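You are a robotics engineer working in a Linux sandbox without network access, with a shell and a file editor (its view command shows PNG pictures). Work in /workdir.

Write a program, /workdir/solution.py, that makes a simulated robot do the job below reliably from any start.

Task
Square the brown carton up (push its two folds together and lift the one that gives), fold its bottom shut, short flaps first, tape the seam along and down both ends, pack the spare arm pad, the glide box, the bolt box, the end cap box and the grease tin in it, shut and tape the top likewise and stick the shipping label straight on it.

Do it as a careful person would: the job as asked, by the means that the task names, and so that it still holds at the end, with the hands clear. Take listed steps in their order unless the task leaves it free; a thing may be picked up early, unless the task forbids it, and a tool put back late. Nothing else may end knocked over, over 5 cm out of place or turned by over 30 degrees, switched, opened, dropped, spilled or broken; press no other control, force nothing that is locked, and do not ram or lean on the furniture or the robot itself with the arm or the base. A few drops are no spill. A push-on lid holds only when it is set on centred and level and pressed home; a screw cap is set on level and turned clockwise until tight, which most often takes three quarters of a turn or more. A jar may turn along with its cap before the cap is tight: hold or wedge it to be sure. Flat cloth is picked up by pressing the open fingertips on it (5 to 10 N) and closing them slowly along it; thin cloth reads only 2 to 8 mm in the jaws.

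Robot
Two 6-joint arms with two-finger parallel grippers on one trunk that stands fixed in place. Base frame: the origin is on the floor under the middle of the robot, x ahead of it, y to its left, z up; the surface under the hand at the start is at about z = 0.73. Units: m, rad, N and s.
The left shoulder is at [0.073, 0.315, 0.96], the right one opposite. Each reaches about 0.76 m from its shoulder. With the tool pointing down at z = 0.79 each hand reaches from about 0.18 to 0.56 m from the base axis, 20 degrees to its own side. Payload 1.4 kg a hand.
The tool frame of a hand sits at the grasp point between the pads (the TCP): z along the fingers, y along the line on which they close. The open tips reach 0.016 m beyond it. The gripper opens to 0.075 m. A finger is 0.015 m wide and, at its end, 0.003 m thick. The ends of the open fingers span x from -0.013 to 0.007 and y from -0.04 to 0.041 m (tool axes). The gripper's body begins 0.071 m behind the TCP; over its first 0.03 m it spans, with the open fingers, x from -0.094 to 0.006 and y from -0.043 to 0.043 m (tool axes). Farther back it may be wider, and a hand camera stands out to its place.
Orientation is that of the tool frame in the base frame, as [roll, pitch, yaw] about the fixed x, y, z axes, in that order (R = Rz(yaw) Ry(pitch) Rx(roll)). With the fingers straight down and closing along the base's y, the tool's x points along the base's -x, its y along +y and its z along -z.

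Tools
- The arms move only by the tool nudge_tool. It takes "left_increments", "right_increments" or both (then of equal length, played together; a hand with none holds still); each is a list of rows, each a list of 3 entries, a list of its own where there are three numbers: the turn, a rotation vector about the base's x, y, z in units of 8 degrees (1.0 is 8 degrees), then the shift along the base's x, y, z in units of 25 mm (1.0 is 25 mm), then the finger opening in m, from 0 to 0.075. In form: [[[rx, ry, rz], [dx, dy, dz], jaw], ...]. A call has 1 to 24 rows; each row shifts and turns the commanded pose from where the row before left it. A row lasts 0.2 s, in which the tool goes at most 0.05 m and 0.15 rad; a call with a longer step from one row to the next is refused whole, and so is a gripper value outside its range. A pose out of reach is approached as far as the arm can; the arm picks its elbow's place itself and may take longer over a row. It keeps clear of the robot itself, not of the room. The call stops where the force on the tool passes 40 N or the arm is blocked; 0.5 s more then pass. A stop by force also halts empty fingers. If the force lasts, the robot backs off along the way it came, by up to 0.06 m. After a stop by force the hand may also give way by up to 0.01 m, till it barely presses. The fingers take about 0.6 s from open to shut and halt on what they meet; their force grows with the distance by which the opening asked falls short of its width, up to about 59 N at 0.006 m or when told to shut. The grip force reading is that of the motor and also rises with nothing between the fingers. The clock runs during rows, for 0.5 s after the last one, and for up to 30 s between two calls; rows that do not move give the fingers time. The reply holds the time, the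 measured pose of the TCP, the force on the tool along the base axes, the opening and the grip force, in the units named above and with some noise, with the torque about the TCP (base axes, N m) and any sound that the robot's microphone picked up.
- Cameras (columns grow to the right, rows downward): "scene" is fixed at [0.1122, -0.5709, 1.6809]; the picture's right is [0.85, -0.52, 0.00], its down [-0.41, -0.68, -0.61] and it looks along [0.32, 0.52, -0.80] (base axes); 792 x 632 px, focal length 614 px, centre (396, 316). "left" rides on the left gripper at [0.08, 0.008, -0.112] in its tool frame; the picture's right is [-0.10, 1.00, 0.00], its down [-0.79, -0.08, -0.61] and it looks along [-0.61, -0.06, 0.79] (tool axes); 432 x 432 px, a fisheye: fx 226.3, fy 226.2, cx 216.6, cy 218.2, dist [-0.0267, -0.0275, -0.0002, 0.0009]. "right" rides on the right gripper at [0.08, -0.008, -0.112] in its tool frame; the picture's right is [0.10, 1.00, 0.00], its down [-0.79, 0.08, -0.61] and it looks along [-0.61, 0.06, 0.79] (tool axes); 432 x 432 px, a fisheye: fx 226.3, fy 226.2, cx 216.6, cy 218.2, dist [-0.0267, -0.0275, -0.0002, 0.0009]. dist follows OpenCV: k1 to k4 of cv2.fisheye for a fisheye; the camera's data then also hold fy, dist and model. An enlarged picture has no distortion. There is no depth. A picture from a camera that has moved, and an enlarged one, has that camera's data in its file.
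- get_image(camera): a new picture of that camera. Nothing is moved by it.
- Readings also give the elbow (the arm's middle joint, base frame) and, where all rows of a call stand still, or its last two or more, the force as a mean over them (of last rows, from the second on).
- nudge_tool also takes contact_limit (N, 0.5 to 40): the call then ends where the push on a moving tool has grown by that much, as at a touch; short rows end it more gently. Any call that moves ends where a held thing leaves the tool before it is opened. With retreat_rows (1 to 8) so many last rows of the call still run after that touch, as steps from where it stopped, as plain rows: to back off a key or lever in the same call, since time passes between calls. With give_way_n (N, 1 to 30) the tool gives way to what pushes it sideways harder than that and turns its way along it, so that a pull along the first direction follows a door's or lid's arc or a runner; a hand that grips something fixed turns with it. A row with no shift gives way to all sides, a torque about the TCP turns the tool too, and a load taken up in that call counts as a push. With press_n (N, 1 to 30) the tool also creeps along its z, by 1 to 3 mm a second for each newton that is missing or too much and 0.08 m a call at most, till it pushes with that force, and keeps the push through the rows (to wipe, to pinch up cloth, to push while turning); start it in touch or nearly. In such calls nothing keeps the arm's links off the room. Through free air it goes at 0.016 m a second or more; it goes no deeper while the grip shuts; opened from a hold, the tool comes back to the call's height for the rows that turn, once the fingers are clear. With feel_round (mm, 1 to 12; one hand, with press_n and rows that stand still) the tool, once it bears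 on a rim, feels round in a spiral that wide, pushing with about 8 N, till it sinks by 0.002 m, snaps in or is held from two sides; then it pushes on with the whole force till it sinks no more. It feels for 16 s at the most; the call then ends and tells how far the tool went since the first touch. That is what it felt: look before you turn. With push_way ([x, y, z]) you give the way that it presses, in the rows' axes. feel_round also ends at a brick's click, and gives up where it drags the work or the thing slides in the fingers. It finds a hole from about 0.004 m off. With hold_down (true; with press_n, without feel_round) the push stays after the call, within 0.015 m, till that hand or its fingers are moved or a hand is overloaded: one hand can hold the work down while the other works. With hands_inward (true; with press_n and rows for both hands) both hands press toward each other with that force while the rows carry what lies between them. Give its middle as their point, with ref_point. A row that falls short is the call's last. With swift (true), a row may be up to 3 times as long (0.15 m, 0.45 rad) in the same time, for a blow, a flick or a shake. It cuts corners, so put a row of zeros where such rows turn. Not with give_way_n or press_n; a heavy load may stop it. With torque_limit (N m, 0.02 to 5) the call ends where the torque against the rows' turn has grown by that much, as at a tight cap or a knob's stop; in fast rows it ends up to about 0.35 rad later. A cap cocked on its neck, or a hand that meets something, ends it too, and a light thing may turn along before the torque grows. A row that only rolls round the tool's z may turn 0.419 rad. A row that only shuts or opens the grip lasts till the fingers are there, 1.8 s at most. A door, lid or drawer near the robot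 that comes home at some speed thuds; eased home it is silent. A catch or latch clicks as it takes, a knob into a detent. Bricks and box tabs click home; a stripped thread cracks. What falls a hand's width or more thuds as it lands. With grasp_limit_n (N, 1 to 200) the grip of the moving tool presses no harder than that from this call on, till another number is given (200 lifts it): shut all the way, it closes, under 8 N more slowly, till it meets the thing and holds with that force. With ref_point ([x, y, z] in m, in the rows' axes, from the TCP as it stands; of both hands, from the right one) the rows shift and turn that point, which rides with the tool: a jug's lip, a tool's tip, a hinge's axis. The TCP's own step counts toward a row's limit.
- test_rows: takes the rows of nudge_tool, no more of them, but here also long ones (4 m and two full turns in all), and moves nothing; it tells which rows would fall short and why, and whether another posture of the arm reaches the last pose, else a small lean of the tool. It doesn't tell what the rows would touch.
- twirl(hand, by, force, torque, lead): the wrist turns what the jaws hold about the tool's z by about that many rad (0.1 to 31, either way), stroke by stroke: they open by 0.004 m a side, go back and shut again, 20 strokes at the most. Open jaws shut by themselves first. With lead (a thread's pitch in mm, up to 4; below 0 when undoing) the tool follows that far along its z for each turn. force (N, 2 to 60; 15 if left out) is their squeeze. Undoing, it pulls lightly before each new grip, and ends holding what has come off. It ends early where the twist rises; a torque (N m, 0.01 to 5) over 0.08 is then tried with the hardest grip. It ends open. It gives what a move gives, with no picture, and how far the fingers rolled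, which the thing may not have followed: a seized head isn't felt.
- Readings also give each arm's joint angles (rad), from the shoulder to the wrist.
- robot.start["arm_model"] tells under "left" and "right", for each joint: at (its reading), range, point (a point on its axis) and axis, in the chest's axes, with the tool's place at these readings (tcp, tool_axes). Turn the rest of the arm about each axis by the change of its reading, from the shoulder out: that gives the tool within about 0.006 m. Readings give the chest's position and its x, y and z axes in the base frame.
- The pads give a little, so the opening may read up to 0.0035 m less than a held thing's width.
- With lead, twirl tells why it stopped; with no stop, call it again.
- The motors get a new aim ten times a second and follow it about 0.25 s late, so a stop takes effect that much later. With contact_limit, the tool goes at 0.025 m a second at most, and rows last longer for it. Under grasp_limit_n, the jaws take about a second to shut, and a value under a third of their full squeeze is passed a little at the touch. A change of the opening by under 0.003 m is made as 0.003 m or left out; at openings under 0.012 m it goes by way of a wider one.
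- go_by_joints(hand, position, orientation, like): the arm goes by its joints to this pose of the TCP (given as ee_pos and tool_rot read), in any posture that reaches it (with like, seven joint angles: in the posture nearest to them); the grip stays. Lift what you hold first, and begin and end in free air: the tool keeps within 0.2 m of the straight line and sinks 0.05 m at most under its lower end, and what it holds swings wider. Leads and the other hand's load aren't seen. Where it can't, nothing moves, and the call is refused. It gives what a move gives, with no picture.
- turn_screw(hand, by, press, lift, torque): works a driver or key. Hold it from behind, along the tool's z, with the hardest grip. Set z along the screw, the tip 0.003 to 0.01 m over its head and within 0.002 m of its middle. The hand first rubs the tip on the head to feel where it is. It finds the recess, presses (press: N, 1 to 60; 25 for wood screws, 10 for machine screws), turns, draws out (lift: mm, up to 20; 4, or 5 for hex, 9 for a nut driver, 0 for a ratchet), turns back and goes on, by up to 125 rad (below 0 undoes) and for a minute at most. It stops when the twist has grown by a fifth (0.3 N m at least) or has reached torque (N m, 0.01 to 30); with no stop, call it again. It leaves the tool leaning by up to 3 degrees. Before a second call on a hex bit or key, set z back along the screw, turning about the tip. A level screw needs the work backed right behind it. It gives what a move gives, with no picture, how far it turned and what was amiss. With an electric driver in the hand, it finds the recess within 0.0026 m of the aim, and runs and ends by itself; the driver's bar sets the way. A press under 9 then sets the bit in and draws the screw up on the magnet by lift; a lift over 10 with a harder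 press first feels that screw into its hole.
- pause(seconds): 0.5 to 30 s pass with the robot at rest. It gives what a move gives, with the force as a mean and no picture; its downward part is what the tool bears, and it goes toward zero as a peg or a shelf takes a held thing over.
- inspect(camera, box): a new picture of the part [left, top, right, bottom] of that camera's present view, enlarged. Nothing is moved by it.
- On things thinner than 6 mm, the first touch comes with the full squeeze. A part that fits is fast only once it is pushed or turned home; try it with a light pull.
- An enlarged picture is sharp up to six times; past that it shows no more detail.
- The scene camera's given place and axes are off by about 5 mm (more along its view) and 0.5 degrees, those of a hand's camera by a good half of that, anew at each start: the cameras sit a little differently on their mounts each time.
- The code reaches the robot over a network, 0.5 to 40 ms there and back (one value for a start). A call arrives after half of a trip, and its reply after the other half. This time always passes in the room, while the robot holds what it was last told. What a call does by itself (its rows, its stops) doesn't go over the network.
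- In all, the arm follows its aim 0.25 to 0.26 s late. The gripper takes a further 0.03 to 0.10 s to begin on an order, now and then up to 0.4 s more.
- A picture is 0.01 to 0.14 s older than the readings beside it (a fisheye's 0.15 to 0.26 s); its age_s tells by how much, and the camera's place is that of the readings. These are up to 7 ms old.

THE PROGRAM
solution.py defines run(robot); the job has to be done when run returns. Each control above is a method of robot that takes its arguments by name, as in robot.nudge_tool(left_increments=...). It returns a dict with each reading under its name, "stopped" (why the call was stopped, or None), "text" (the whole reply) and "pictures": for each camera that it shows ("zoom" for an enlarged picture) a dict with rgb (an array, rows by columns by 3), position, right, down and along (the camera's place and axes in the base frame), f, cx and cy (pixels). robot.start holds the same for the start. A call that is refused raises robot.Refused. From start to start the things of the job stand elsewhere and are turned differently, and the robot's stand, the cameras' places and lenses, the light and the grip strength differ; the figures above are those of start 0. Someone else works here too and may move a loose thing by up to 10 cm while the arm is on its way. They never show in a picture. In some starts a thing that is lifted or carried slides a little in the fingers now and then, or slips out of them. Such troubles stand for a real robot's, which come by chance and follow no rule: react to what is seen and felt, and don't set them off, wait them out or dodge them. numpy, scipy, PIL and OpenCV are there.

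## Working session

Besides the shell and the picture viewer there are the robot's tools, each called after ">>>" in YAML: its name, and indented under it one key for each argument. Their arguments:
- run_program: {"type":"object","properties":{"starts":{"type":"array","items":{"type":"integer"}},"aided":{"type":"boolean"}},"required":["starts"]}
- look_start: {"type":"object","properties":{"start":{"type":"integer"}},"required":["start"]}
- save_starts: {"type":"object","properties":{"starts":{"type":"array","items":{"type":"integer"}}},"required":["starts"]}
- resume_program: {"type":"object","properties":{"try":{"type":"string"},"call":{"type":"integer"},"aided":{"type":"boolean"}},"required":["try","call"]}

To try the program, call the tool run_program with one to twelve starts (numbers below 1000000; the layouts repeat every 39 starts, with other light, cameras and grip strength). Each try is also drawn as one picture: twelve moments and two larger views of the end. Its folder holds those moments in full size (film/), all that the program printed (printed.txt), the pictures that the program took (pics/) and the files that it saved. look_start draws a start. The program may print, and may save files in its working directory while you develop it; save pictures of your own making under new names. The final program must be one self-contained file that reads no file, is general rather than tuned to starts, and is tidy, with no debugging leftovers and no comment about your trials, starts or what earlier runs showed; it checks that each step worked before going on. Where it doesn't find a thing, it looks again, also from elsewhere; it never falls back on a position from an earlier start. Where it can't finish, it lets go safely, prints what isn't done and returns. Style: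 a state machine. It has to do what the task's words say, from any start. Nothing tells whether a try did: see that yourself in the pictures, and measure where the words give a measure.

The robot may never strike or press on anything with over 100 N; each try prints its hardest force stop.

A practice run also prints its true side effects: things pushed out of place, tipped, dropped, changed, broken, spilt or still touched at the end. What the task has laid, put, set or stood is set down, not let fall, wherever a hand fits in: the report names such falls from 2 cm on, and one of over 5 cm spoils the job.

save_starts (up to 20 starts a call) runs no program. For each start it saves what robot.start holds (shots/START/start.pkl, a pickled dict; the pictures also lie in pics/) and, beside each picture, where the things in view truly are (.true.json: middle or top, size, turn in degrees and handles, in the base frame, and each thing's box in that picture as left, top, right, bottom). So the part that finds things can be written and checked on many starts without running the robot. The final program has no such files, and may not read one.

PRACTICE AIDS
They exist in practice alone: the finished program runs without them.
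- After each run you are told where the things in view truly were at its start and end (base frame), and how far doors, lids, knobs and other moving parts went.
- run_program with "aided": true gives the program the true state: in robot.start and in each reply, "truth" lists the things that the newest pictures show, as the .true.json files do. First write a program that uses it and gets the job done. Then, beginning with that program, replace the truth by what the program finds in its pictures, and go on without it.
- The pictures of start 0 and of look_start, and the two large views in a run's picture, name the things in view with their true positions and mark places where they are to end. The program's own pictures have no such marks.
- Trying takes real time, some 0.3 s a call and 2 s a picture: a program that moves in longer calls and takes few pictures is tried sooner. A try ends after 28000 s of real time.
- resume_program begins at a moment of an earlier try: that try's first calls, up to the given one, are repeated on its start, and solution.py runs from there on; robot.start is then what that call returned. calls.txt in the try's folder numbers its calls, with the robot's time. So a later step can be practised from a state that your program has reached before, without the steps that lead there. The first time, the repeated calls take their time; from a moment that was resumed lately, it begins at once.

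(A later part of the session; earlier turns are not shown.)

```bash
cd /workdir; cat src/poses.py; cat src/arms.py
```

```text
# ---------------------------------------------------------------- where the hands go

LEFT_FOLD, RIGHT_FOLD = LENGTH / 2, -LENGTH / 2 - WIDTH
LID, END, CRADLE_JAW, PINCH_DEPTH = CREASES[0] + CARD, LENGTH / 2 + CARD, 0.06, 0.018
PINCHED = CREASES[1] + FLAP - PINCH_DEPTH
CARRYING_GRIP = tool((-0.075, -0.015, -0.004), (np.tan(10 * DEG), 0, -1), -X)
TAPING_GRIP = tool((-0.075, -0.015, -0.004), (np.tan(12 * DEG), 0, -1), X)
GUN_BALLS = np.vstack([chain((-0.14, -0.015, 0), (-0.03, -0.015, 0), 0.019, 6),
                       chain(ROLLER - 0.016 * Z, ROLLER + 0.016 * Z, 0.014, 3), [[0.11, -0.025, 0, 0.028]],
                       [(0.036 + 0.03 * np.cos(a), 0.0095 + 0.03 * np.sin(a), 0, 0.028) for a in np.arange(8) * np.pi / 4]])
# Views for matching arms and cameras: the fingertips from the carton's middle, forward lean, inward tilt, roll.
SURVEY = (((-0.03, 0.17, 0.045), 10, 30, 0), ((0.0, 0.13, 0.12), 20, 40, 85), ((0.0, 0.26, 0.16), 10, -15, -70),
          ((-0.06, 0.14, 0.17), 55, 10, 20), ((-0.02, 0.33, 0.15), 10, 0, 10))


def slanted(hand, place, point, lean, tilt, camera=-X):
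    """Fingertips at a point of a place, pointing down, ahead by lean and toward the other hand by tilt (degrees)."""
    return place @ poke(point, (np.tan(lean * DEG), -SIDE[hand] * np.tan(tilt * DEG), -1), camera)


def park(hand):
    return slanted(hand, np.eye(4), (0.335, SIDE[hand] * 0.42, 0.985), 14, 6)


def survey_pose(hand, middle, view, more):
    (x, y, z), lean, tilt, roll = view
    pose = slanted(hand, level(np.clip(middle[0], 0.42, 0.44), middle[1], 0), (x, SIDE[hand] * y, z), lean + more, tilt)
    return pose @ turn(SIDE[hand] * roll * DEG * Z)


def right_fold(opening):
    """How far the right fold goes left and up as the lying carton opens (degrees)."""
    a = opening * DEG
    return WIDTH * vec(0, np.cos(FLAT) - np.cos(a), np.sin(a) - np.sin(FLAT)) - CARD * np.sin(a) * Y


def cradle(place, opening, lean, out=0.0):
    """The right hand's open jaws over the lying carton's upper right corner."""
    tilt = np.interp(opening, (40, 93, 111), (25, 32, 6))
    sin, cos = np.sin(tilt * DEG), np.cos(tilt * DEG)
    sunk = np.interp(opening, (60, 90, 93, 111), (CRADLE_JAW * sin * sin / cos, 0, 0, -0.009))
    corner = vec(0, RIGHT_FOLD, 0.014) + right_fold(opening)
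    return slanted('right', place, corner + (0, CRADLE_JAW / 2 * cos + sunk - out, -CRADLE_JAW / 2 * sin), lean, tilt)


def pinch(hand, middle, opening, slope, depth=PINCH_DEPTH):
    """Jaws round the edge of a short flap of the open tube, sloping down to the front wall by so many degrees."""
    wall = middle @ wall_frames(opening)[2 - SIDE[hand]]
    way = vec(np.cos(slope * DEG), -SIDE[hand] * np.sin(slope * DEG), 0)
    return wall @ poke((depth - CREASES[1] - FLAP, 0, 0), way, -SIDE[hand] * Y)


def tipped(start, end, angle, lift):
    """The tube's middle on its way from lying at start to standing at end, as it turns over its far flaps' edges."""
    first, a = apply(start, -PINCHED * X), angle * DEG
    spot = [np.interp(angle, (0, 50, 90), way) for way in zip(first, (0.375, end[1, 3]), end[:2, 3])]
    yaw = np.interp(angle, (0, 50, 90), (heading(start), 0, heading(end)))
    z = TABLE + (PINCHED + CREASES[0] + FLAP) * np.sin(a) + (WIDTH / 2 + CARD) * np.cos(a) + lift
    return level(spot[0], spot[1], yaw, z) @ turn(a * Y) @ shift(PINCHED * X)


def on_flap(angle, reach, half, crease, off):
    """How far from the standing carton's middle, and how high over it, fingertips are that touch a flap."""
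    sin, cos = np.sin(angle * DEG), np.cos(angle * DEG)
    return half - reach * sin + off * cos, crease + reach * cos + off * sin


def flap_under(hand, centre, short, tip):
    """The angle of the flap under a hand's fingertips, and how far they are from its crease."""
    point = apply(inv(centre), tip)
    inward, up = (WIDTH, LENGTH)[short] / 2 - SIDE[hand] * point[short], point[2] - CREASES[short]
    reach = np.hypot(inward, up)
    return (np.arctan2(inward, up) + np.arcsin(min(1, 0.007 / reach))) / DEG, reach


def on_short_flap(hand, centre, angle, reach, lean, off=0.007):
    """Fingertips on a short flap; as it goes down, the hand's camera swings outward, clear of the long flaps."""
    y, z = on_flap(angle, reach, LENGTH / 2, CREASES[1], off)
    tilts, roll = dict(left=((25, 25, 25, 24), 90), right=((10, 18, 25, 17), -75))[hand]
    swung = np.interp(angle, (45, 95), (0, 1))
    return slanted(hand, centre, (0.015 * (swung - 1), SIDE[hand] * y, z), lean, np.interp(angle, (0, 50, 90, 120), tilts),
                   rot(-swung * roll * DEG * Z) @ -X)


def on_long_flap(hand, centre, angle, reach, lean, off=0.007):
    """The left hand works the back flap and the right hand the front one."""
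    x, z = on_flap(angle, reach, WIDTH / 2, CREASES[0], off)
    if hand == 'left':
        return slanted(hand, centre, (x, 0.06, z), lean, 45, Y)
    return slanted(hand, centre, (-x, 0.06, z), 35 + lean / 2, 30)


def on_both_flaps(centre, angle):
    """The left hand's pose and opening for holding both long flaps down."""
    x, z = on_flap(angle, 0.064, WIDTH / 2, CREASES[0], 0.007)
    return slanted('left', centre, (0, 0.06, z), 0, 45, Y), min(0.075, 2 * x - 0.003)


def brace(centre, height):
    """The left fingertips on the shut carton, beside the gun's way."""
    return slanted('left', centre, (0.06, 0.08, LID + height), -35, 55, Y)


def rolling(centre, y, z, pitch):
    """The gun with its roller at a point over the seam, trailing its nose, which points down by so many degrees."""
    return centre @ shift(0, y, z) @ turn(-np.pi / 2 * Z) @ turn(pitch * DEG * Y) @ turn(np.pi / 2 * X) @ shift(-ROLLER)


def on_long_wall(hand, place, height, swing, out=0.0):
    """Shut fingertips against the middle of a long wall of the standing carton, swung along it by so many degrees."""
    side, sin, cos = SIDE[hand], np.sin(50 * DEG), np.cos(50 * DEG)
    way = vec(-side * cos, -side * sin * np.sin(swing * DEG), -sin * np.cos(swing * DEG))
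    pose = place @ poke((side * (WIDTH / 2 + 0.009 + out), 0, height), way, -place[0, :3])
    return pose @ turn(dict(left=20, right=60)[hand] * DEG * Z)


def label_grip(slope, yaw):
    """Jaws round the near end of the label, sloping down and turned to the left by so many degrees."""
    return shift(-0.039 * X) @ turn(yaw * DEG * Z) @ poke(0 * X, (1, 0, -np.tan(slope * DEG)), -Y)


# ---------------------------------------------------------------- moving

STIFFNESS = vec(80, 80, 80, 9.6, 9.6, 9.6)
FRICTION = vec(0.006, 0.021, 0.0165, 0.017, 0.02, 0.014)
# The bar that the arms stand on, and the robot's mast.
TRUNK = [box(shift(-0.09, 0, 0.845), (0.47, 1.0, 0.13), GREY), disc(shift(-0.05, 0, 1.2), 0.1, 0.8, GREY)]
FIXED = TRUNK + [box(shift(0.75, 0, TABLE - 0.05), (1.0, 3.0, 0.1), GREY)]
ROOM, ELBOW_BENT = 0.025, vec(0, 0, 0.36, 0, 0, 0)


class Trouble(Exception):
    """A step didn't go as it should."""


def find_way(start, end, allowed):
    """A short row of postures from start to end over allowed ones, found by growing a tree from each; or none."""
    def free(a, b):
        return all(map(allowed, np.linspace(b, a, int(np.abs(b - a).max() / 0.06) + 2)[:-1]))

    def nearest(tree, angles):
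        return min(tree, key=lambda way: np.abs(way[-1] - angles).sum())

    if free(start, end):
        return [start, end]
    chance, trees = np.random.default_rng(0), ([[start]], [[end]])
    for k in range(1500):
        aim = np.clip(start + chance.random() * (end - start) + chance.normal(0, 0.6, 6), JOINT_LOW + ELBOW_BENT + 0.1, JOINT_HIGH - 0.1)
        way = nearest(trees[k % 2], aim)
        angles = way[-1] + (aim - way[-1]) * min(1, chance.uniform(0.05, 0.35) / np.abs(aim - way[-1]).max())
        if free(way[-1], angles):
            trees[k % 2].append(way + [angles])
            back = nearest(trees[1 - k % 2], angles)
            if free(angles, back[-1]):
                break
    else:
        return []
    way = (way + [angles] + back[::-1])[::-1 if k % 2 else 1]
    for _ in range(40):
        i, j = np.sort(chance.choice(len(way) - 1, 2, replace=False))
        a, b = (way[n] + chance.random() * (way[n + 1] - way[n]) for n in (i, j))
        if free(a, b):
            way = way[:i + 1] + [a, b] + way[j + 1:]
    short = way[:1]
    while len(way) > 1:
        way = way[max(n for n in range(1, len(way)) if n == 1 or free(way[0], way[n])):]
        short.append(way[0])
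    return short


def stretched(poses, count):
    """So many poses along a row of them, after the first."""
    marks = np.linspace(0, len(poses) - 1.000001, count + 1)[1:]
    return [blend(poses[int(mark)], poses[int(mark) + 1], mark % 1) for mark in marks]


class Arm:
    """One arm: how its readings stray from the truth, what it was last told, and what it bears."""

    def __init__(self, hand, reply):
        self.hand, self.side = hand, SIDE[hand]
        self.stray, self.friction = np.zeros(9), np.array([FRICTION, FRICTION])
        self.jaw, self.held, self.point, self.lost = 0.075, None, TIP * Z, False
        self.start_over(reply)

    def start_over(self, reply):
        self.told = read_pose(reply, self.hand)
        self.goal = self.true_pose(inverse(self.hand, self.told)[0], self.stray)
        self.lead, self.push = np.zeros(6), np.zeros(3)

    def lag(self):
        """How far friction keeps each joint behind its aim, after the way it went last."""
        return self.lead * np.where(self.lead > 0, *self.friction)

    def true_pose(self, angles, stray):
        """Where the tool is when the joints read these angles; stray holds six joint offsets and a shift."""
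        return shift(stray[6:]) @ forward(self.hand, angles + stray[:6])[0]

    def set_stray(self, stray):
        self.goal, self.stray = self.true_pose(self.angles(self.goal)[0], stray), stray

    def angles(self, pose):
        """The joint readings at which the tool truly has this pose, and their margin to the joints' ends."""
        true, margin = inverse(self.hand, shift(-self.stray[6:]) @ pose)
        angles = true - self.stray[:6]
        return angles, min(margin, (angles - JOINT_LOW).min(), (JOINT_HIGH - angles).min())

    def margin(self, pose):
        return self.angles(pose)[1]

    def ease(self, pose, others=()):
        """How well a pose is within reach: by its margin to the joints' ends and by the room for all but the fingers."""
        angles, margin = self.angles(pose)
        return min(margin, 4 * clearance(arm_balls(self.hand, angles, 0)[UPPER_BALLS:ARM_BALLS + len(PALM)], [*TRUNK, *others]))

    def easiest(self, make, options, margin=0.1):
        """The first option for which make gives poses well within reach, or else the one nearest to that."""
        margins = []
        for option in options:
            margins.append(min(map(self.ease, np.reshape(make(option), (-1, 4, 4)))))
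            if margins[-1] >= margin:
                break
        return options[int(np.argmax(margins))]

    def eased(self, make, options=range(0, 60, 2), margin=0.1):
        """The pose that make gives for the easiest option."""
        return make(self.easiest(make, options, margin))

    def above(self, pose, height):
        return self.leant(raised(pose, height), 0.1, 50)

    def leant(self, pose, margin, most):
        """A pose leaning toward the shoulder about the working point, by as few degrees as give that margin."""
        if self.margin(pose) >= margin:
            return pose
        point = apply(pose, self.point)
        axis = unit(np.cross(point - SHOULDER[self.hand], Z))
        return self.eased(lambda lean: turn(lean * DEG * axis, point) @ pose, np.arange(0, most, 1), margin)

    def balls(self, angles, jaw, loaded=True):
        balls = arm_balls(self.hand, angles + self.stray[:6], jaw) + np.r_[self.stray[6:], 0]
        if self.held and loaded:
            balls = np.vstack([balls, moved(self.true_pose(angles, self.stray) @ self.held.pose, self.held.balls)])
        return balls

    def sag(self, angles, push):
        """How far the soft joints give under a push and under the weight of what is held."""
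        pose, points, axes = forward(self.hand, angles + self.stray[:6])
        torque = np.cross(axes, apply(pose, self.point) - points) @ push
        if self.held:
            torque += np.cross(axes, (pose @ self.held.pose)[:3, 3] - points) @ Z * self.held.weight
        return torque / STIFFNESS

    def route(self, goal, jaw, obstacles, other_arm=None):
        """Poses, a row apart, that take the arm to a goal with room to spare; none if no way is found."""
        def gaps(angles):
            balls = self.balls(angles, max(jaw, self.jaw))
            return vec(clearance(balls[UPPER_BALLS:], obstacles + FIXED), ball_gap(balls[:UPPER_BALLS], balls[ARM_BALLS:]),
                       1 if other_arm is None else ball_gap(balls, other_arm))

        def roomy(angles, room=ROOM):
            need = np.min([gap + 0.04 * np.abs(angles - end).max() for end, gap in zip(ends, end_gaps)], 0)
            return (gaps(angles) > np.minimum(need, room) - 0.004).all()

        ends = [self.angles(pose)[0] for pose in (self.goal, goal)]
        end_gaps = [gaps(end) for end in ends]
        way, poses = find_way(*ends, roomy) or find_way(*ends, lambda angles: roomy(angles, 0.6 * ROOM)), []
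        for a, b in zip(way, way[1:]):
            fine = [self.true_pose(angles, self.stray) for angles in np.linspace(a, b, 9)]
            count = max(pieces_between(p, q, 0.04 / 8, 0.135 / 8) for p, q in zip(fine, fine[1:]))
            poses += [self.true_pose(angles, self.stray) for angles in np.linspace(a, b, count + 1)[1:]]
        return poses


class Arms:
    """Moves both arms in true coordinates, making up for their stray, friction and softness."""

    def __init__(self, robot):
        self.robot, self.reply = robot, robot.start
        self.arm = {hand: Arm(hand, robot.start) for hand in HANDS}
        self.heard = []

    def __getitem__(self, hand):
        return self.arm[hand]

    def call(self, name, **arguments):
        try:
            self.reply = getattr(self.robot, name)(**arguments)
        except self.robot.Refused as refusal:
            raise Trouble(f'{name} was refused: {refusal}') from refusal
        self.heard.append(str(self.reply.get('heard') or ''))

    def read(self, hand):
        return inverse(hand, read_pose(self.reply, hand))[0]

    def pose(self, hand):
        return self[hand].true_pose(self.read(hand), self[hand].stray)

    def tip(self, hand):
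        return apply(self.pose(hand), self[hand].point)

    def opening(self, hand):
        return self.reply[hand + '_opening']

    def force(self, hand):
        """The push of a hand at rest, reckoned from how far its joints lag their aim."""
        arm, angles = self[hand], self.read(hand)
        lag = inverse(hand, arm.told)[0] - angles - arm.lag() - arm.sag(angles, np.zeros(3))
        give = np.column_stack([arm.sag(angles, way) - arm.sag(angles, 0 * way) for way in np.eye(3)])
        return np.linalg.lstsq(give / FRICTION[:, None], lag / FRICTION, rcond=None)[0]

    def play(self, paths, jaws=None, pushes=None, rest=2, **options):
        """Takes each hand through its poses, a row each; jaws and pushes are one value, or a list of one for each."""
        count = max(map(len, paths.values()))
        aims = {hand: self.aims(self[hand], path, (jaws or {}).get(hand), (pushes or {}).get(hand), count, rest)
                for hand, path in paths.items()}
        rows = {hand: [] for hand in paths}
        for k in range(count + rest):
            pieces = max(pieces_between(self[hand].told, aims[hand][k][0], 0.049, 0.148) for hand in paths)
            for hand in paths:
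                arm, (aim, jaw) = self[hand], aims[hand][k]
                spin = rotvec(aim[:3, :3] @ arm.told[:3, :3].T) / (8 * DEG * pieces)
                rows[hand] += [[spin.tolist(), ((aim - arm.told)[:3, 3] / (0.025 * pieces)).tolist(), jaw]] * pieces
                arm.told, arm.jaw = aim, jaw
        total = len(rows[hand])
        for part in np.array_split(np.arange(total), -(-total // 24)):
            self.call('nudge_tool', **{hand + '_increments': [rows[hand][k] for k in part] for hand in rows}, **options)
            shortfalls = [float(length) for length in re.findall(r'short by ([\d.]+) m', self.reply['text'])]
            for hand in paths:
                self[hand].lost |= bool(self.reply['stopped'] or shortfalls)
            if self.reply['stopped'] or max(shortfalls, default=0) > 0.006:
                for hand in paths:
                    self[hand].start_over(self.reply)
                raise Trouble(self.reply['stopped'] or 'a hand fell short of its place')

    @staticmethod
    def aims(arm, path, jaw, push, count, rest):
        """What the arm must be told, row by row, so that it follows a path with a push."""
        jaws = np.atleast_1d(arm.jaw if jaw is None else jaw)
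        pushes = np.atleast_2d(arm.push if push is None else push)
        if len(pushes) == 1:
            pushes = np.linspace(arm.push, pushes[0], min(count, 4) + 1)[1:]
        last, aims = arm.angles(arm.goal)[0], []
        for k in range(count + rest):
            arm.goal, arm.push = path[min(k, len(path) - 1)], pushes[min(k, len(pushes) - 1)]
            arm.goal = arm.leant(arm.goal, 0.03, 12)
            angles = arm.angles(arm.goal)[0]
            arm.lead, last = np.clip(arm.lead + (angles - last) / 0.004, -1, 1), angles
            aim = angles + arm.lag() + arm.sag(angles, arm.push)
            aim = np.clip(aim, JOINT_LOW + ELBOW_BENT + 0.004, JOINT_HIGH - 0.004)
            aims.append((forward(arm.hand, aim)[0], float(jaws[min(k, len(jaws) - 1)])))
        return aims

    def move(self, goals, step=0.03, **rest):
        """Takes each hand straight to a pose, or through a list of them, keeping pace with the other hand."""
        ways = {hand: [self[hand].goal] + (goal if isinstance(goal, list) else [goal]) for hand, goal in goals.items()}
        paths = {hand: [] for hand in ways}
        for k in range(1, max(map(len, ways.values()))):
            legs = {hand: (way[min(k - 1, len(way) - 1)], way[min(k, len(way) - 1)]) for hand, way in ways.items()}
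            count = max(pieces_between(a, b, step, 0.12) for a, b in legs.values())
            for hand, (a, b) in legs.items():
                paths[hand] += [blend(a, b, (i + 1) / count) for i in range(count)]
        self.play(paths, **rest)

    def stay(self, rows=1, jaws=None, pushes=None, **options):
        """Changes the jaws or the pushes where the hands stand."""
        self.play({hand: [self[hand].goal] * rows for hand in {**(jaws or {}), **(pushes or {})}}, jaws, pushes, **options)

    def ease_off(self, *hands):
        """Takes the pushes off, and lets the hands stay where they have got to."""
        self.play({hand: [self.pose(hand)] * 2 for hand in hands}, pushes={hand: 0 * Z for hand in hands}, rest=0)

    def wait(self, seconds):
        self.call('pause', seconds=seconds)

    def settle(self, *hands):
        """Takes out what friction has left of the way, in free air."""
        for _ in range(2):
            paths = {}
            for hand in hands:
                arm = self[hand]
                error = arm.angles(arm.goal)[0] - self.read(hand)
                off = np.abs(error) > 0.005
                if off.any():
                    learnt = off * error * np.array([arm.lead == 1, arm.lead == -1]) * arm.lead
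                    arm.friction = np.clip(arm.friction + learnt, -0.01, 0.05)
                    arm.lead = np.where(off, np.sign(error), arm.lead)
                    paths[hand] = [arm.goal]
            if paths:
                self.play(paths)

    def anchor(self, hand):
        """Makes the arm's command known again after a stop, by naming the present pose outright."""
        arm, reply = self[hand], self.reply
        self.call('go_by_joints', hand=hand, position=reply[hand + '_ee_pos'], orientation=reply[hand + '_tool_rot'],
                  like=reply[hand + '_joint angles'])
        arm.start_over(reply)
        arm.lost = False

    def plan(self, goals, obstacles, jaws):
        """Ways through free air to poses, round whatever is in the way: one set if the hands can go together, else
        one for each in turn. None if no way is found."""
        def balls(hand, pose):
            return self[hand].balls(self[hand].angles(pose)[0], max(jaws[hand], self[hand].jaw))

        ends = {hand: (self[hand].goal, goals.get(hand, self[hand].goal)) for hand in HANDS}
        ways = {hand: self[hand].route(ends[hand][1], jaws[hand], obstacles) for hand in HANDS}
        if not all(ways.values()):
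            return None
        count = max(map(len, ways.values()))
        ways = {hand: stretched([self[hand].goal] + way, count) for hand, way in ways.items()}
        need = min(ROOM, *(ball_gap(*map(balls, HANDS, pair)) for pair in zip(*ends.values()))) - 0.004
        if all(ball_gap(*map(balls, HANDS, pair)) > need for pair in zip(*ways.values())):
            return [{hand: ways[hand] for hand in goals}]
        for one, other in (HANDS, HANDS[::-1]):
            ways = {one: self[one].route(ends[one][1], jaws[one], obstacles, balls(other, ends[other][0])),
                    other: self[other].route(ends[other][1], jaws[other], obstacles, balls(one, ends[one][1]))}
            if all(ways.values()):
                return [{hand: way} for hand, way in ways.items() if hand in goals]
        return None

    def travel(self, goals, obstacles, jaws=None):
        """Takes the hands through free air to poses, and tells whether a way was found."""
        if any(self[hand].margin(goal) < -0.05 for hand, goal in goals.items()):
            raise Trouble("a hand can't reach its place")
        jaws = {hand: (jaws or {}).get(hand, self[hand].jaw) for hand in HANDS}
        legs = self.plan(goals, obstacles, jaws)
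        for ways in legs or ():
            self.follow(ways, jaws)
        return bool(legs)

    def follow(self, ways, jaws):
        """Plays ways through free air; there an arm that was stopped earlier learns its command anew."""
        for hand in ways:
            self[hand].friction = (self[hand].friction + FRICTION) / 2
        self.play(ways, jaws)
        for hand, way in ways.items():
            if self[hand].lost:
                self.anchor(hand)
                self.move({hand: way[-1]})
```

```bash
cd /workdir; grep -n "TROUBLE\|^== \|^--" runs/083_start6/log.txt | cut -c1-200 | tail -40; ls runs/083_start6 | head -20; cat dev/o dev/pc
```

```text
269:540    TROUBLE fold_short a flap doesn't give T[0.463 0.035 0.783] a[-0.00 -0.00 1.00] b-120 tilt 0 open 87.7 bot 90/90/90/90 top -1/141/0/95 F [ 6 -2 -21] [ 1 -1 1]
279:565    TROUBLE fold_short a flap doesn't give T[0.465 0.035 0.782] a[-0.00 -0.00 1.00] b-121 tilt 0 open 87.7 bot 90/90/90/90 top -1/140/0/95 F [ 4 -2 -18] [ 2 -1 0]
289:590    TROUBLE fold_short a flap doesn't give T[0.466 0.036 0.782] a[0.00 0.00 1.00] b-121 tilt 0 open 87.7 bot 90/90/90/90 top -1/141/0/95 F [ 4 -2 -18] [ 1 -1 0]
299:615    TROUBLE fold_short a flap doesn't give T[0.467 0.036 0.782] a[0.00 0.00 1.00] b-122 tilt 0 open 87.7 bot 90/90/90/90 top -1/137/0/95 F [ 4 -2 -18] [ 1 -1 -2]
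calls.txt
film
film.png
log.txt
marks.pkl
n0023_survey.pkl
n0025_find.pkl
n0028_find.pkl
n0036_held.pkl
n0042_find.pkl
n0045_carton.pkl
n0049_carton.pkl
n0062_carton.pkl
n0066_carton.pkl
n0104_carton.pkl
n0108_carton.pkl
n0122_carton.pkl
n0136_carton.pkl
n0140_carton.pkl
n0162_carton.pkl
#!/usr/bin/env python3
# o size cols RUN/nNNNN[:plain] ...: what was found, over the pictures of a note
__name__='x'
exec(open('/workdir/dev/t14.py').read())
ims=[]; s=int(sys.argv[1])
for a in sys.argv[3:]:
    a,_,o=a.partition(':'); f=sorted(glob.glob('/workdir/runs/'+a+'*.pkl'))[-1]; j,V,st=state_at(f); d=pickle.load(open(f,'rb'))
    name=d['thing'][0] if d['thing'] else 'carton'
    parts=[] if 'p' in o else placed(d['thing'][1],SHAPES[name]) if d['thing'] else Carton(*d['found']).parts()
    for k,v in enumerate(V):
        if any(c.isdigit() for c in o) and str(k) not in o: continue
        im=draw2(v,v.rgb,parts,j.eyes.parts(name)); ims.append(cv2.resize(im,None,fx=s/max(im.shape),fy=s/max(im.shape),interpolation=cv2.INTER_AREA))
sheet(ims,int(sys.argv[2]))
#!/usr/bin/env python3
# pc RUN size cols call call ...: sheet of the pictures taken at these calls
exec(open('/workdir/dev/lab.py').read())
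run='/workdir/runs/'+sys.argv[1]; s=int(sys.argv[2]); ims=[]
calls=[int(l.split()[0]) for l in open(run+'/calls.txt') if l.split()[0].isdigit() and l.split()[3] in('get_image','inspect')]
files=sorted(glob.glob(run+'/pics/*.png'),key=lambda f:int(os.path.basename(f).split('_')[0]));
files=files[len(files)-len(calls):] if len(files)>=len(calls) else files
calls=calls[len(calls)-len(files):]
for n in sys.argv[4:]:
    f=files[int(np.argmin(np.abs(np.array(calls)-int(n))))]; i=cv2.imread(f); i=cv2.resize(i,None,fx=s/max(i.shape),fy=s/max(i.shape),interpolation=cv2.INTER_AREA); cv2.putText(i,n+' '+os.path.basename(f),(3,14),0,.5,(0,255,255)); ims.append(i)
sheet(ims,int(sys.argv[3]))
```

```bash
cd /workdir; sed -n 222,272p runs/083_start6/log.txt | cut -c1-220; ls runs/083_start6/film; grep -n "get_image\|inspect" runs/083_start6/calls.txt | awk '$1 ~ /:5[0-4][0-9]$/ || ($2>500 && $2<545)' | cut -c1-100 | head -30
```

```text
423    down75 l dp [0 1 1] F [ 0.3 -0.2 -1.1] jaw 75.0
426    grip l dp [-1 0 -1] F [ 0.1 -0.1 -0.1] jaw 39.5
429 held met [0.79] moved [-1.7 -0.2 -1.7] turned [ 0. -0.7 -0. ] bolt box at 0.391 0.069 0.941 -37 err 3.7 1.5 2.0 mm 0.2 deg
429 carton met [0.36 0.39] at 0.359 0.035 53 open 88 flaps 2/2/-5/-0 err [-9.9 0.2 0.9] -0.5 tilt -0 open 87.7 bot 90/90/90/90 top -1/-1/1/0
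437    set l dp [-1 0 4] F [ 0.2 -0.1 -1.8] jaw 39.5
440 packed met 0.34 bolt box at 0.379 0.062 0.762 -37 err 0.7 3.9 1.2 mm 0.6 deg
441 == pack t=628
444 find met [0.54] end cap box at 0.332 0.398 0.742 -4 err 2.5 3.6 0.1 mm 0.0 deg
445    down75 l dp [-3 2 0] F [ 0.6 -0.6 0.3] jaw 75.0
448    down75 l dp [ 0 1 -1] F [ 0.1 -0.2 0.6] jaw 75.0
449    grip l dp [ 0 0 -1] F [ 0. -0.1 0.8] jaw 39.0
452 held met [0.68] moved [ 0.3 -0.5 -0. ] turned [ 0. 0. -0.1] end cap box at 0.334 0.004 0.941 -38 err 4.0 3.3 2.3 mm -0.8 deg
452 carton met [0.50] at 0.361 0.041 54 open 88 flaps 1/5/-3/1 err [-8. 5.9 0.9] 0.6 tilt 0 open 87.7 bot 90/90/90/90 top -1/-1/1/0
460    set l dp [ 1 -3 4] F [ 0.3 -0.1 -2.5] jaw 39.0
463 packed met 0.76 end cap box at 0.341 0.009 0.776 -35 err 1.9 2.0 1.5 mm -0.3 deg
464 == pack t=664
467 find met [0.85] grease tin at 0.436 0.395 0.741 -3 err 1.6 3.9 -1.1 mm -89.5 deg
468    down75 l dp [-1 5 -1] F [ 0.5 -1.3 2.5] jaw 75.0
471    down75 l dp [-2 -2 -1] F [-0.1 0.3 0.1] jaw 75.0
473    grip l dp [ 0 -2 -1] F [-0.2 0.4 -0.7] jaw 50.6
476 held met [0.78] moved [-2.3 0. -0.1] turned [ 0. -1.2 0. ] grease tin at 0.382 0.062 0.939 8 err 3.8 0.4 1.0 mm -89.8 deg
476 carton met [0.37 0.37] at 0.353 0.037 54 open 88 flaps 1/5/-3/1 err [-12.9 4.4 0.9] 0.1 tilt -0 open 87.7 bot 90/90/90/90 top -1/-1/1/0
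483    set l dp [-1 -1 3] F [ 0.3 0.1 -1.9] jaw 50.6
486 packed met 0.65 grease tin at 0.371 0.062 0.792 9 err 1.1 2.3 1.1 mm -89.3 deg
487 == return_board t=699
489 find met [0.56 0.66] order board at 0.445 0.445 0.728 -4 err -3.1 4.0 -2.1 mm 0.4 deg
492 find met [0.70 0.68] order board at 0.449 0.442 0.731 -3 err 0.9 0.8 1.0 mm 0.5 deg
495   haul lag [-12. -3.] pull [0. 0.]
496   haul lag [-8. -3.] pull [-0.6 -0.1]
497   haul lag [-8. -3.] pull [-0.9 -0.2]
498   haul lag [-8. -3.] pull [-1.3 -0.4]
499   haul lag [-8. -3.] pull [-1.7 -0.5]
500   haul lag [-8. -3.] pull [-2.1 -0.6]
504 find met [0.43 0.42] order board at 0.509 0.450 0.733 -4 err -0.9 1.7 3.5 mm 0.4 deg
508 carton met [0.54] at 0.360 0.036 53 open 88 flaps 2/5/-4/0 err [-6. 4.5 0.6] -0.4 tilt 0 open 87.7 bot 90/90/90/90 top -1/-1/1/0
514   haul lag [4. 2. 7. 1.] pull [0. 0. 0. 0.]
515   haul lag [4. 2. 6. 1.] pull [0.2 0.1 0.3 0. ]
516   haul lag [2. 1. 4. 0.] pull [0.4 0.2 0.6 0.1]
517   haul lag [1. 2. 3. 0.] pull [0.5 0.2 0.8 0.1]
523 carton met [0.44 0.43] at 0.470 0.037 62 open 88 flaps 0/5/-3/-0 err [6.7 2.5 0.6] 2.3 tilt -0 open 87.7 bot 90/90/90/90 top -1/-1/1/0
523 == fold_short t=739
528 carton met [0.59] at 0.463 0.035 60 open 92 flaps 1/4/-3/-1 err [0. 0.9 0.7] 0.2 tilt 0 open 87.7 bot 90/90/90/90 top -1/-1/1/0
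531    stroke 18 18 tips 17 12 reach 69 60 T[0.463 0.035 0.782] a[-0.00 0.00 1.00] b-120 tilt 0 open 87.7 bot 90/90/90/90 top -1/10/1/12 F [ 3 -2 -2] [-5 1 1]
533    stroke 45 45 tips 39 36 reach 56 56 T[0.463 0.035 0.782] a[0.00 0.00 1.00] b-120 tilt 0 open 87.7 bot 90/90/90/90 top -1/36/1/33 F [ 4 -3 -4] [-4 2 -1]
535    stroke 75 75 tips 74 73 reach 51 60 T[0.463 0.035 0.782] a[0.00 -0.00 1.00] b-120 tilt -0 open 87.7 bot 90/90/90/90 top -1/70/0/67 F [ 2 0 -3] [ 0 2 -4]
537    stroke 110 110 tips 99 101 reach 50 59 T[0.463 0.035 0.782] a[0.00 0.00 1.00] b-120 tilt 0 open 87.7 bot 90/90/90/90 top -1/98/0/94 F [ 4 0 -11] [ 2 1 -5]
539    stroke 140 140 tips 100 144 reach 50 67 T[0.463 0.035 0.783] a[-0.00 -0.00 1.00] b-120 tilt 0 open 87.7 bot 90/90/90/90 top -1/140/0/95 F [ 6 -2 -21] [ 1 -1 1]
540    TROUBLE fold_short a flap doesn't give T[0.463 0.035 0.783] a[-0.00 -0.00 1.00] b-120 tilt 0 open 87.7 bot 90/90/90/90 top -1/141/0/95 F [ 6 -2 -21] [ 1 -1 1]
540 == recover t=760
549 carton met [0.75] at 0.466 0.036 59 open 92 flaps -1/54/-1/65 err [1.7 1.1 1. ] 0.1 tilt -0 open 87.7 bot 90/90/90/90 top -1/141/0/52
549 == fold_short t=776
00_0s.png
01_28s.png
02_83s.png
03_106s.png
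04_131s.png
05_186s.png
06_236s.png
07_375s.png
08_463s.png
09_571s.png
10_788s.png
11_869s.png
370:370 511.4 s inspect
371:371 511.4 s get_image
373:373 514.6 s inspect
374:374 514.7 s get_image
383:383 531.7 s get_image
503:503 719.0 s inspect
504:504 719.1 s get_image
506:506 724.2 s inspect
507:507 724.2 s get_image
508:508 724.3 s get_image
521:521 739.0 s inspect
522:522 739.1 s get_image
523:523 739.1 s get_image
526:526 747.5 s inspect
527:527 747.5 s get_image
528:528 747.6 s get_image
531:531 750.7 s inspect
533:533 752.6 s inspect
535:535 755.7 s inspect
537:537 758.6 s inspect
539:539 760.5 s inspect
540:540 760.5 s inspect
547:547 775.6 s inspect
548:548 775.7 s get_image
549:549 775.7 s get_image
```

```bash
cd /workdir; dev/pc 083_start6 520 3 521 535 537 539 547 548
```

```text
(no output)
```

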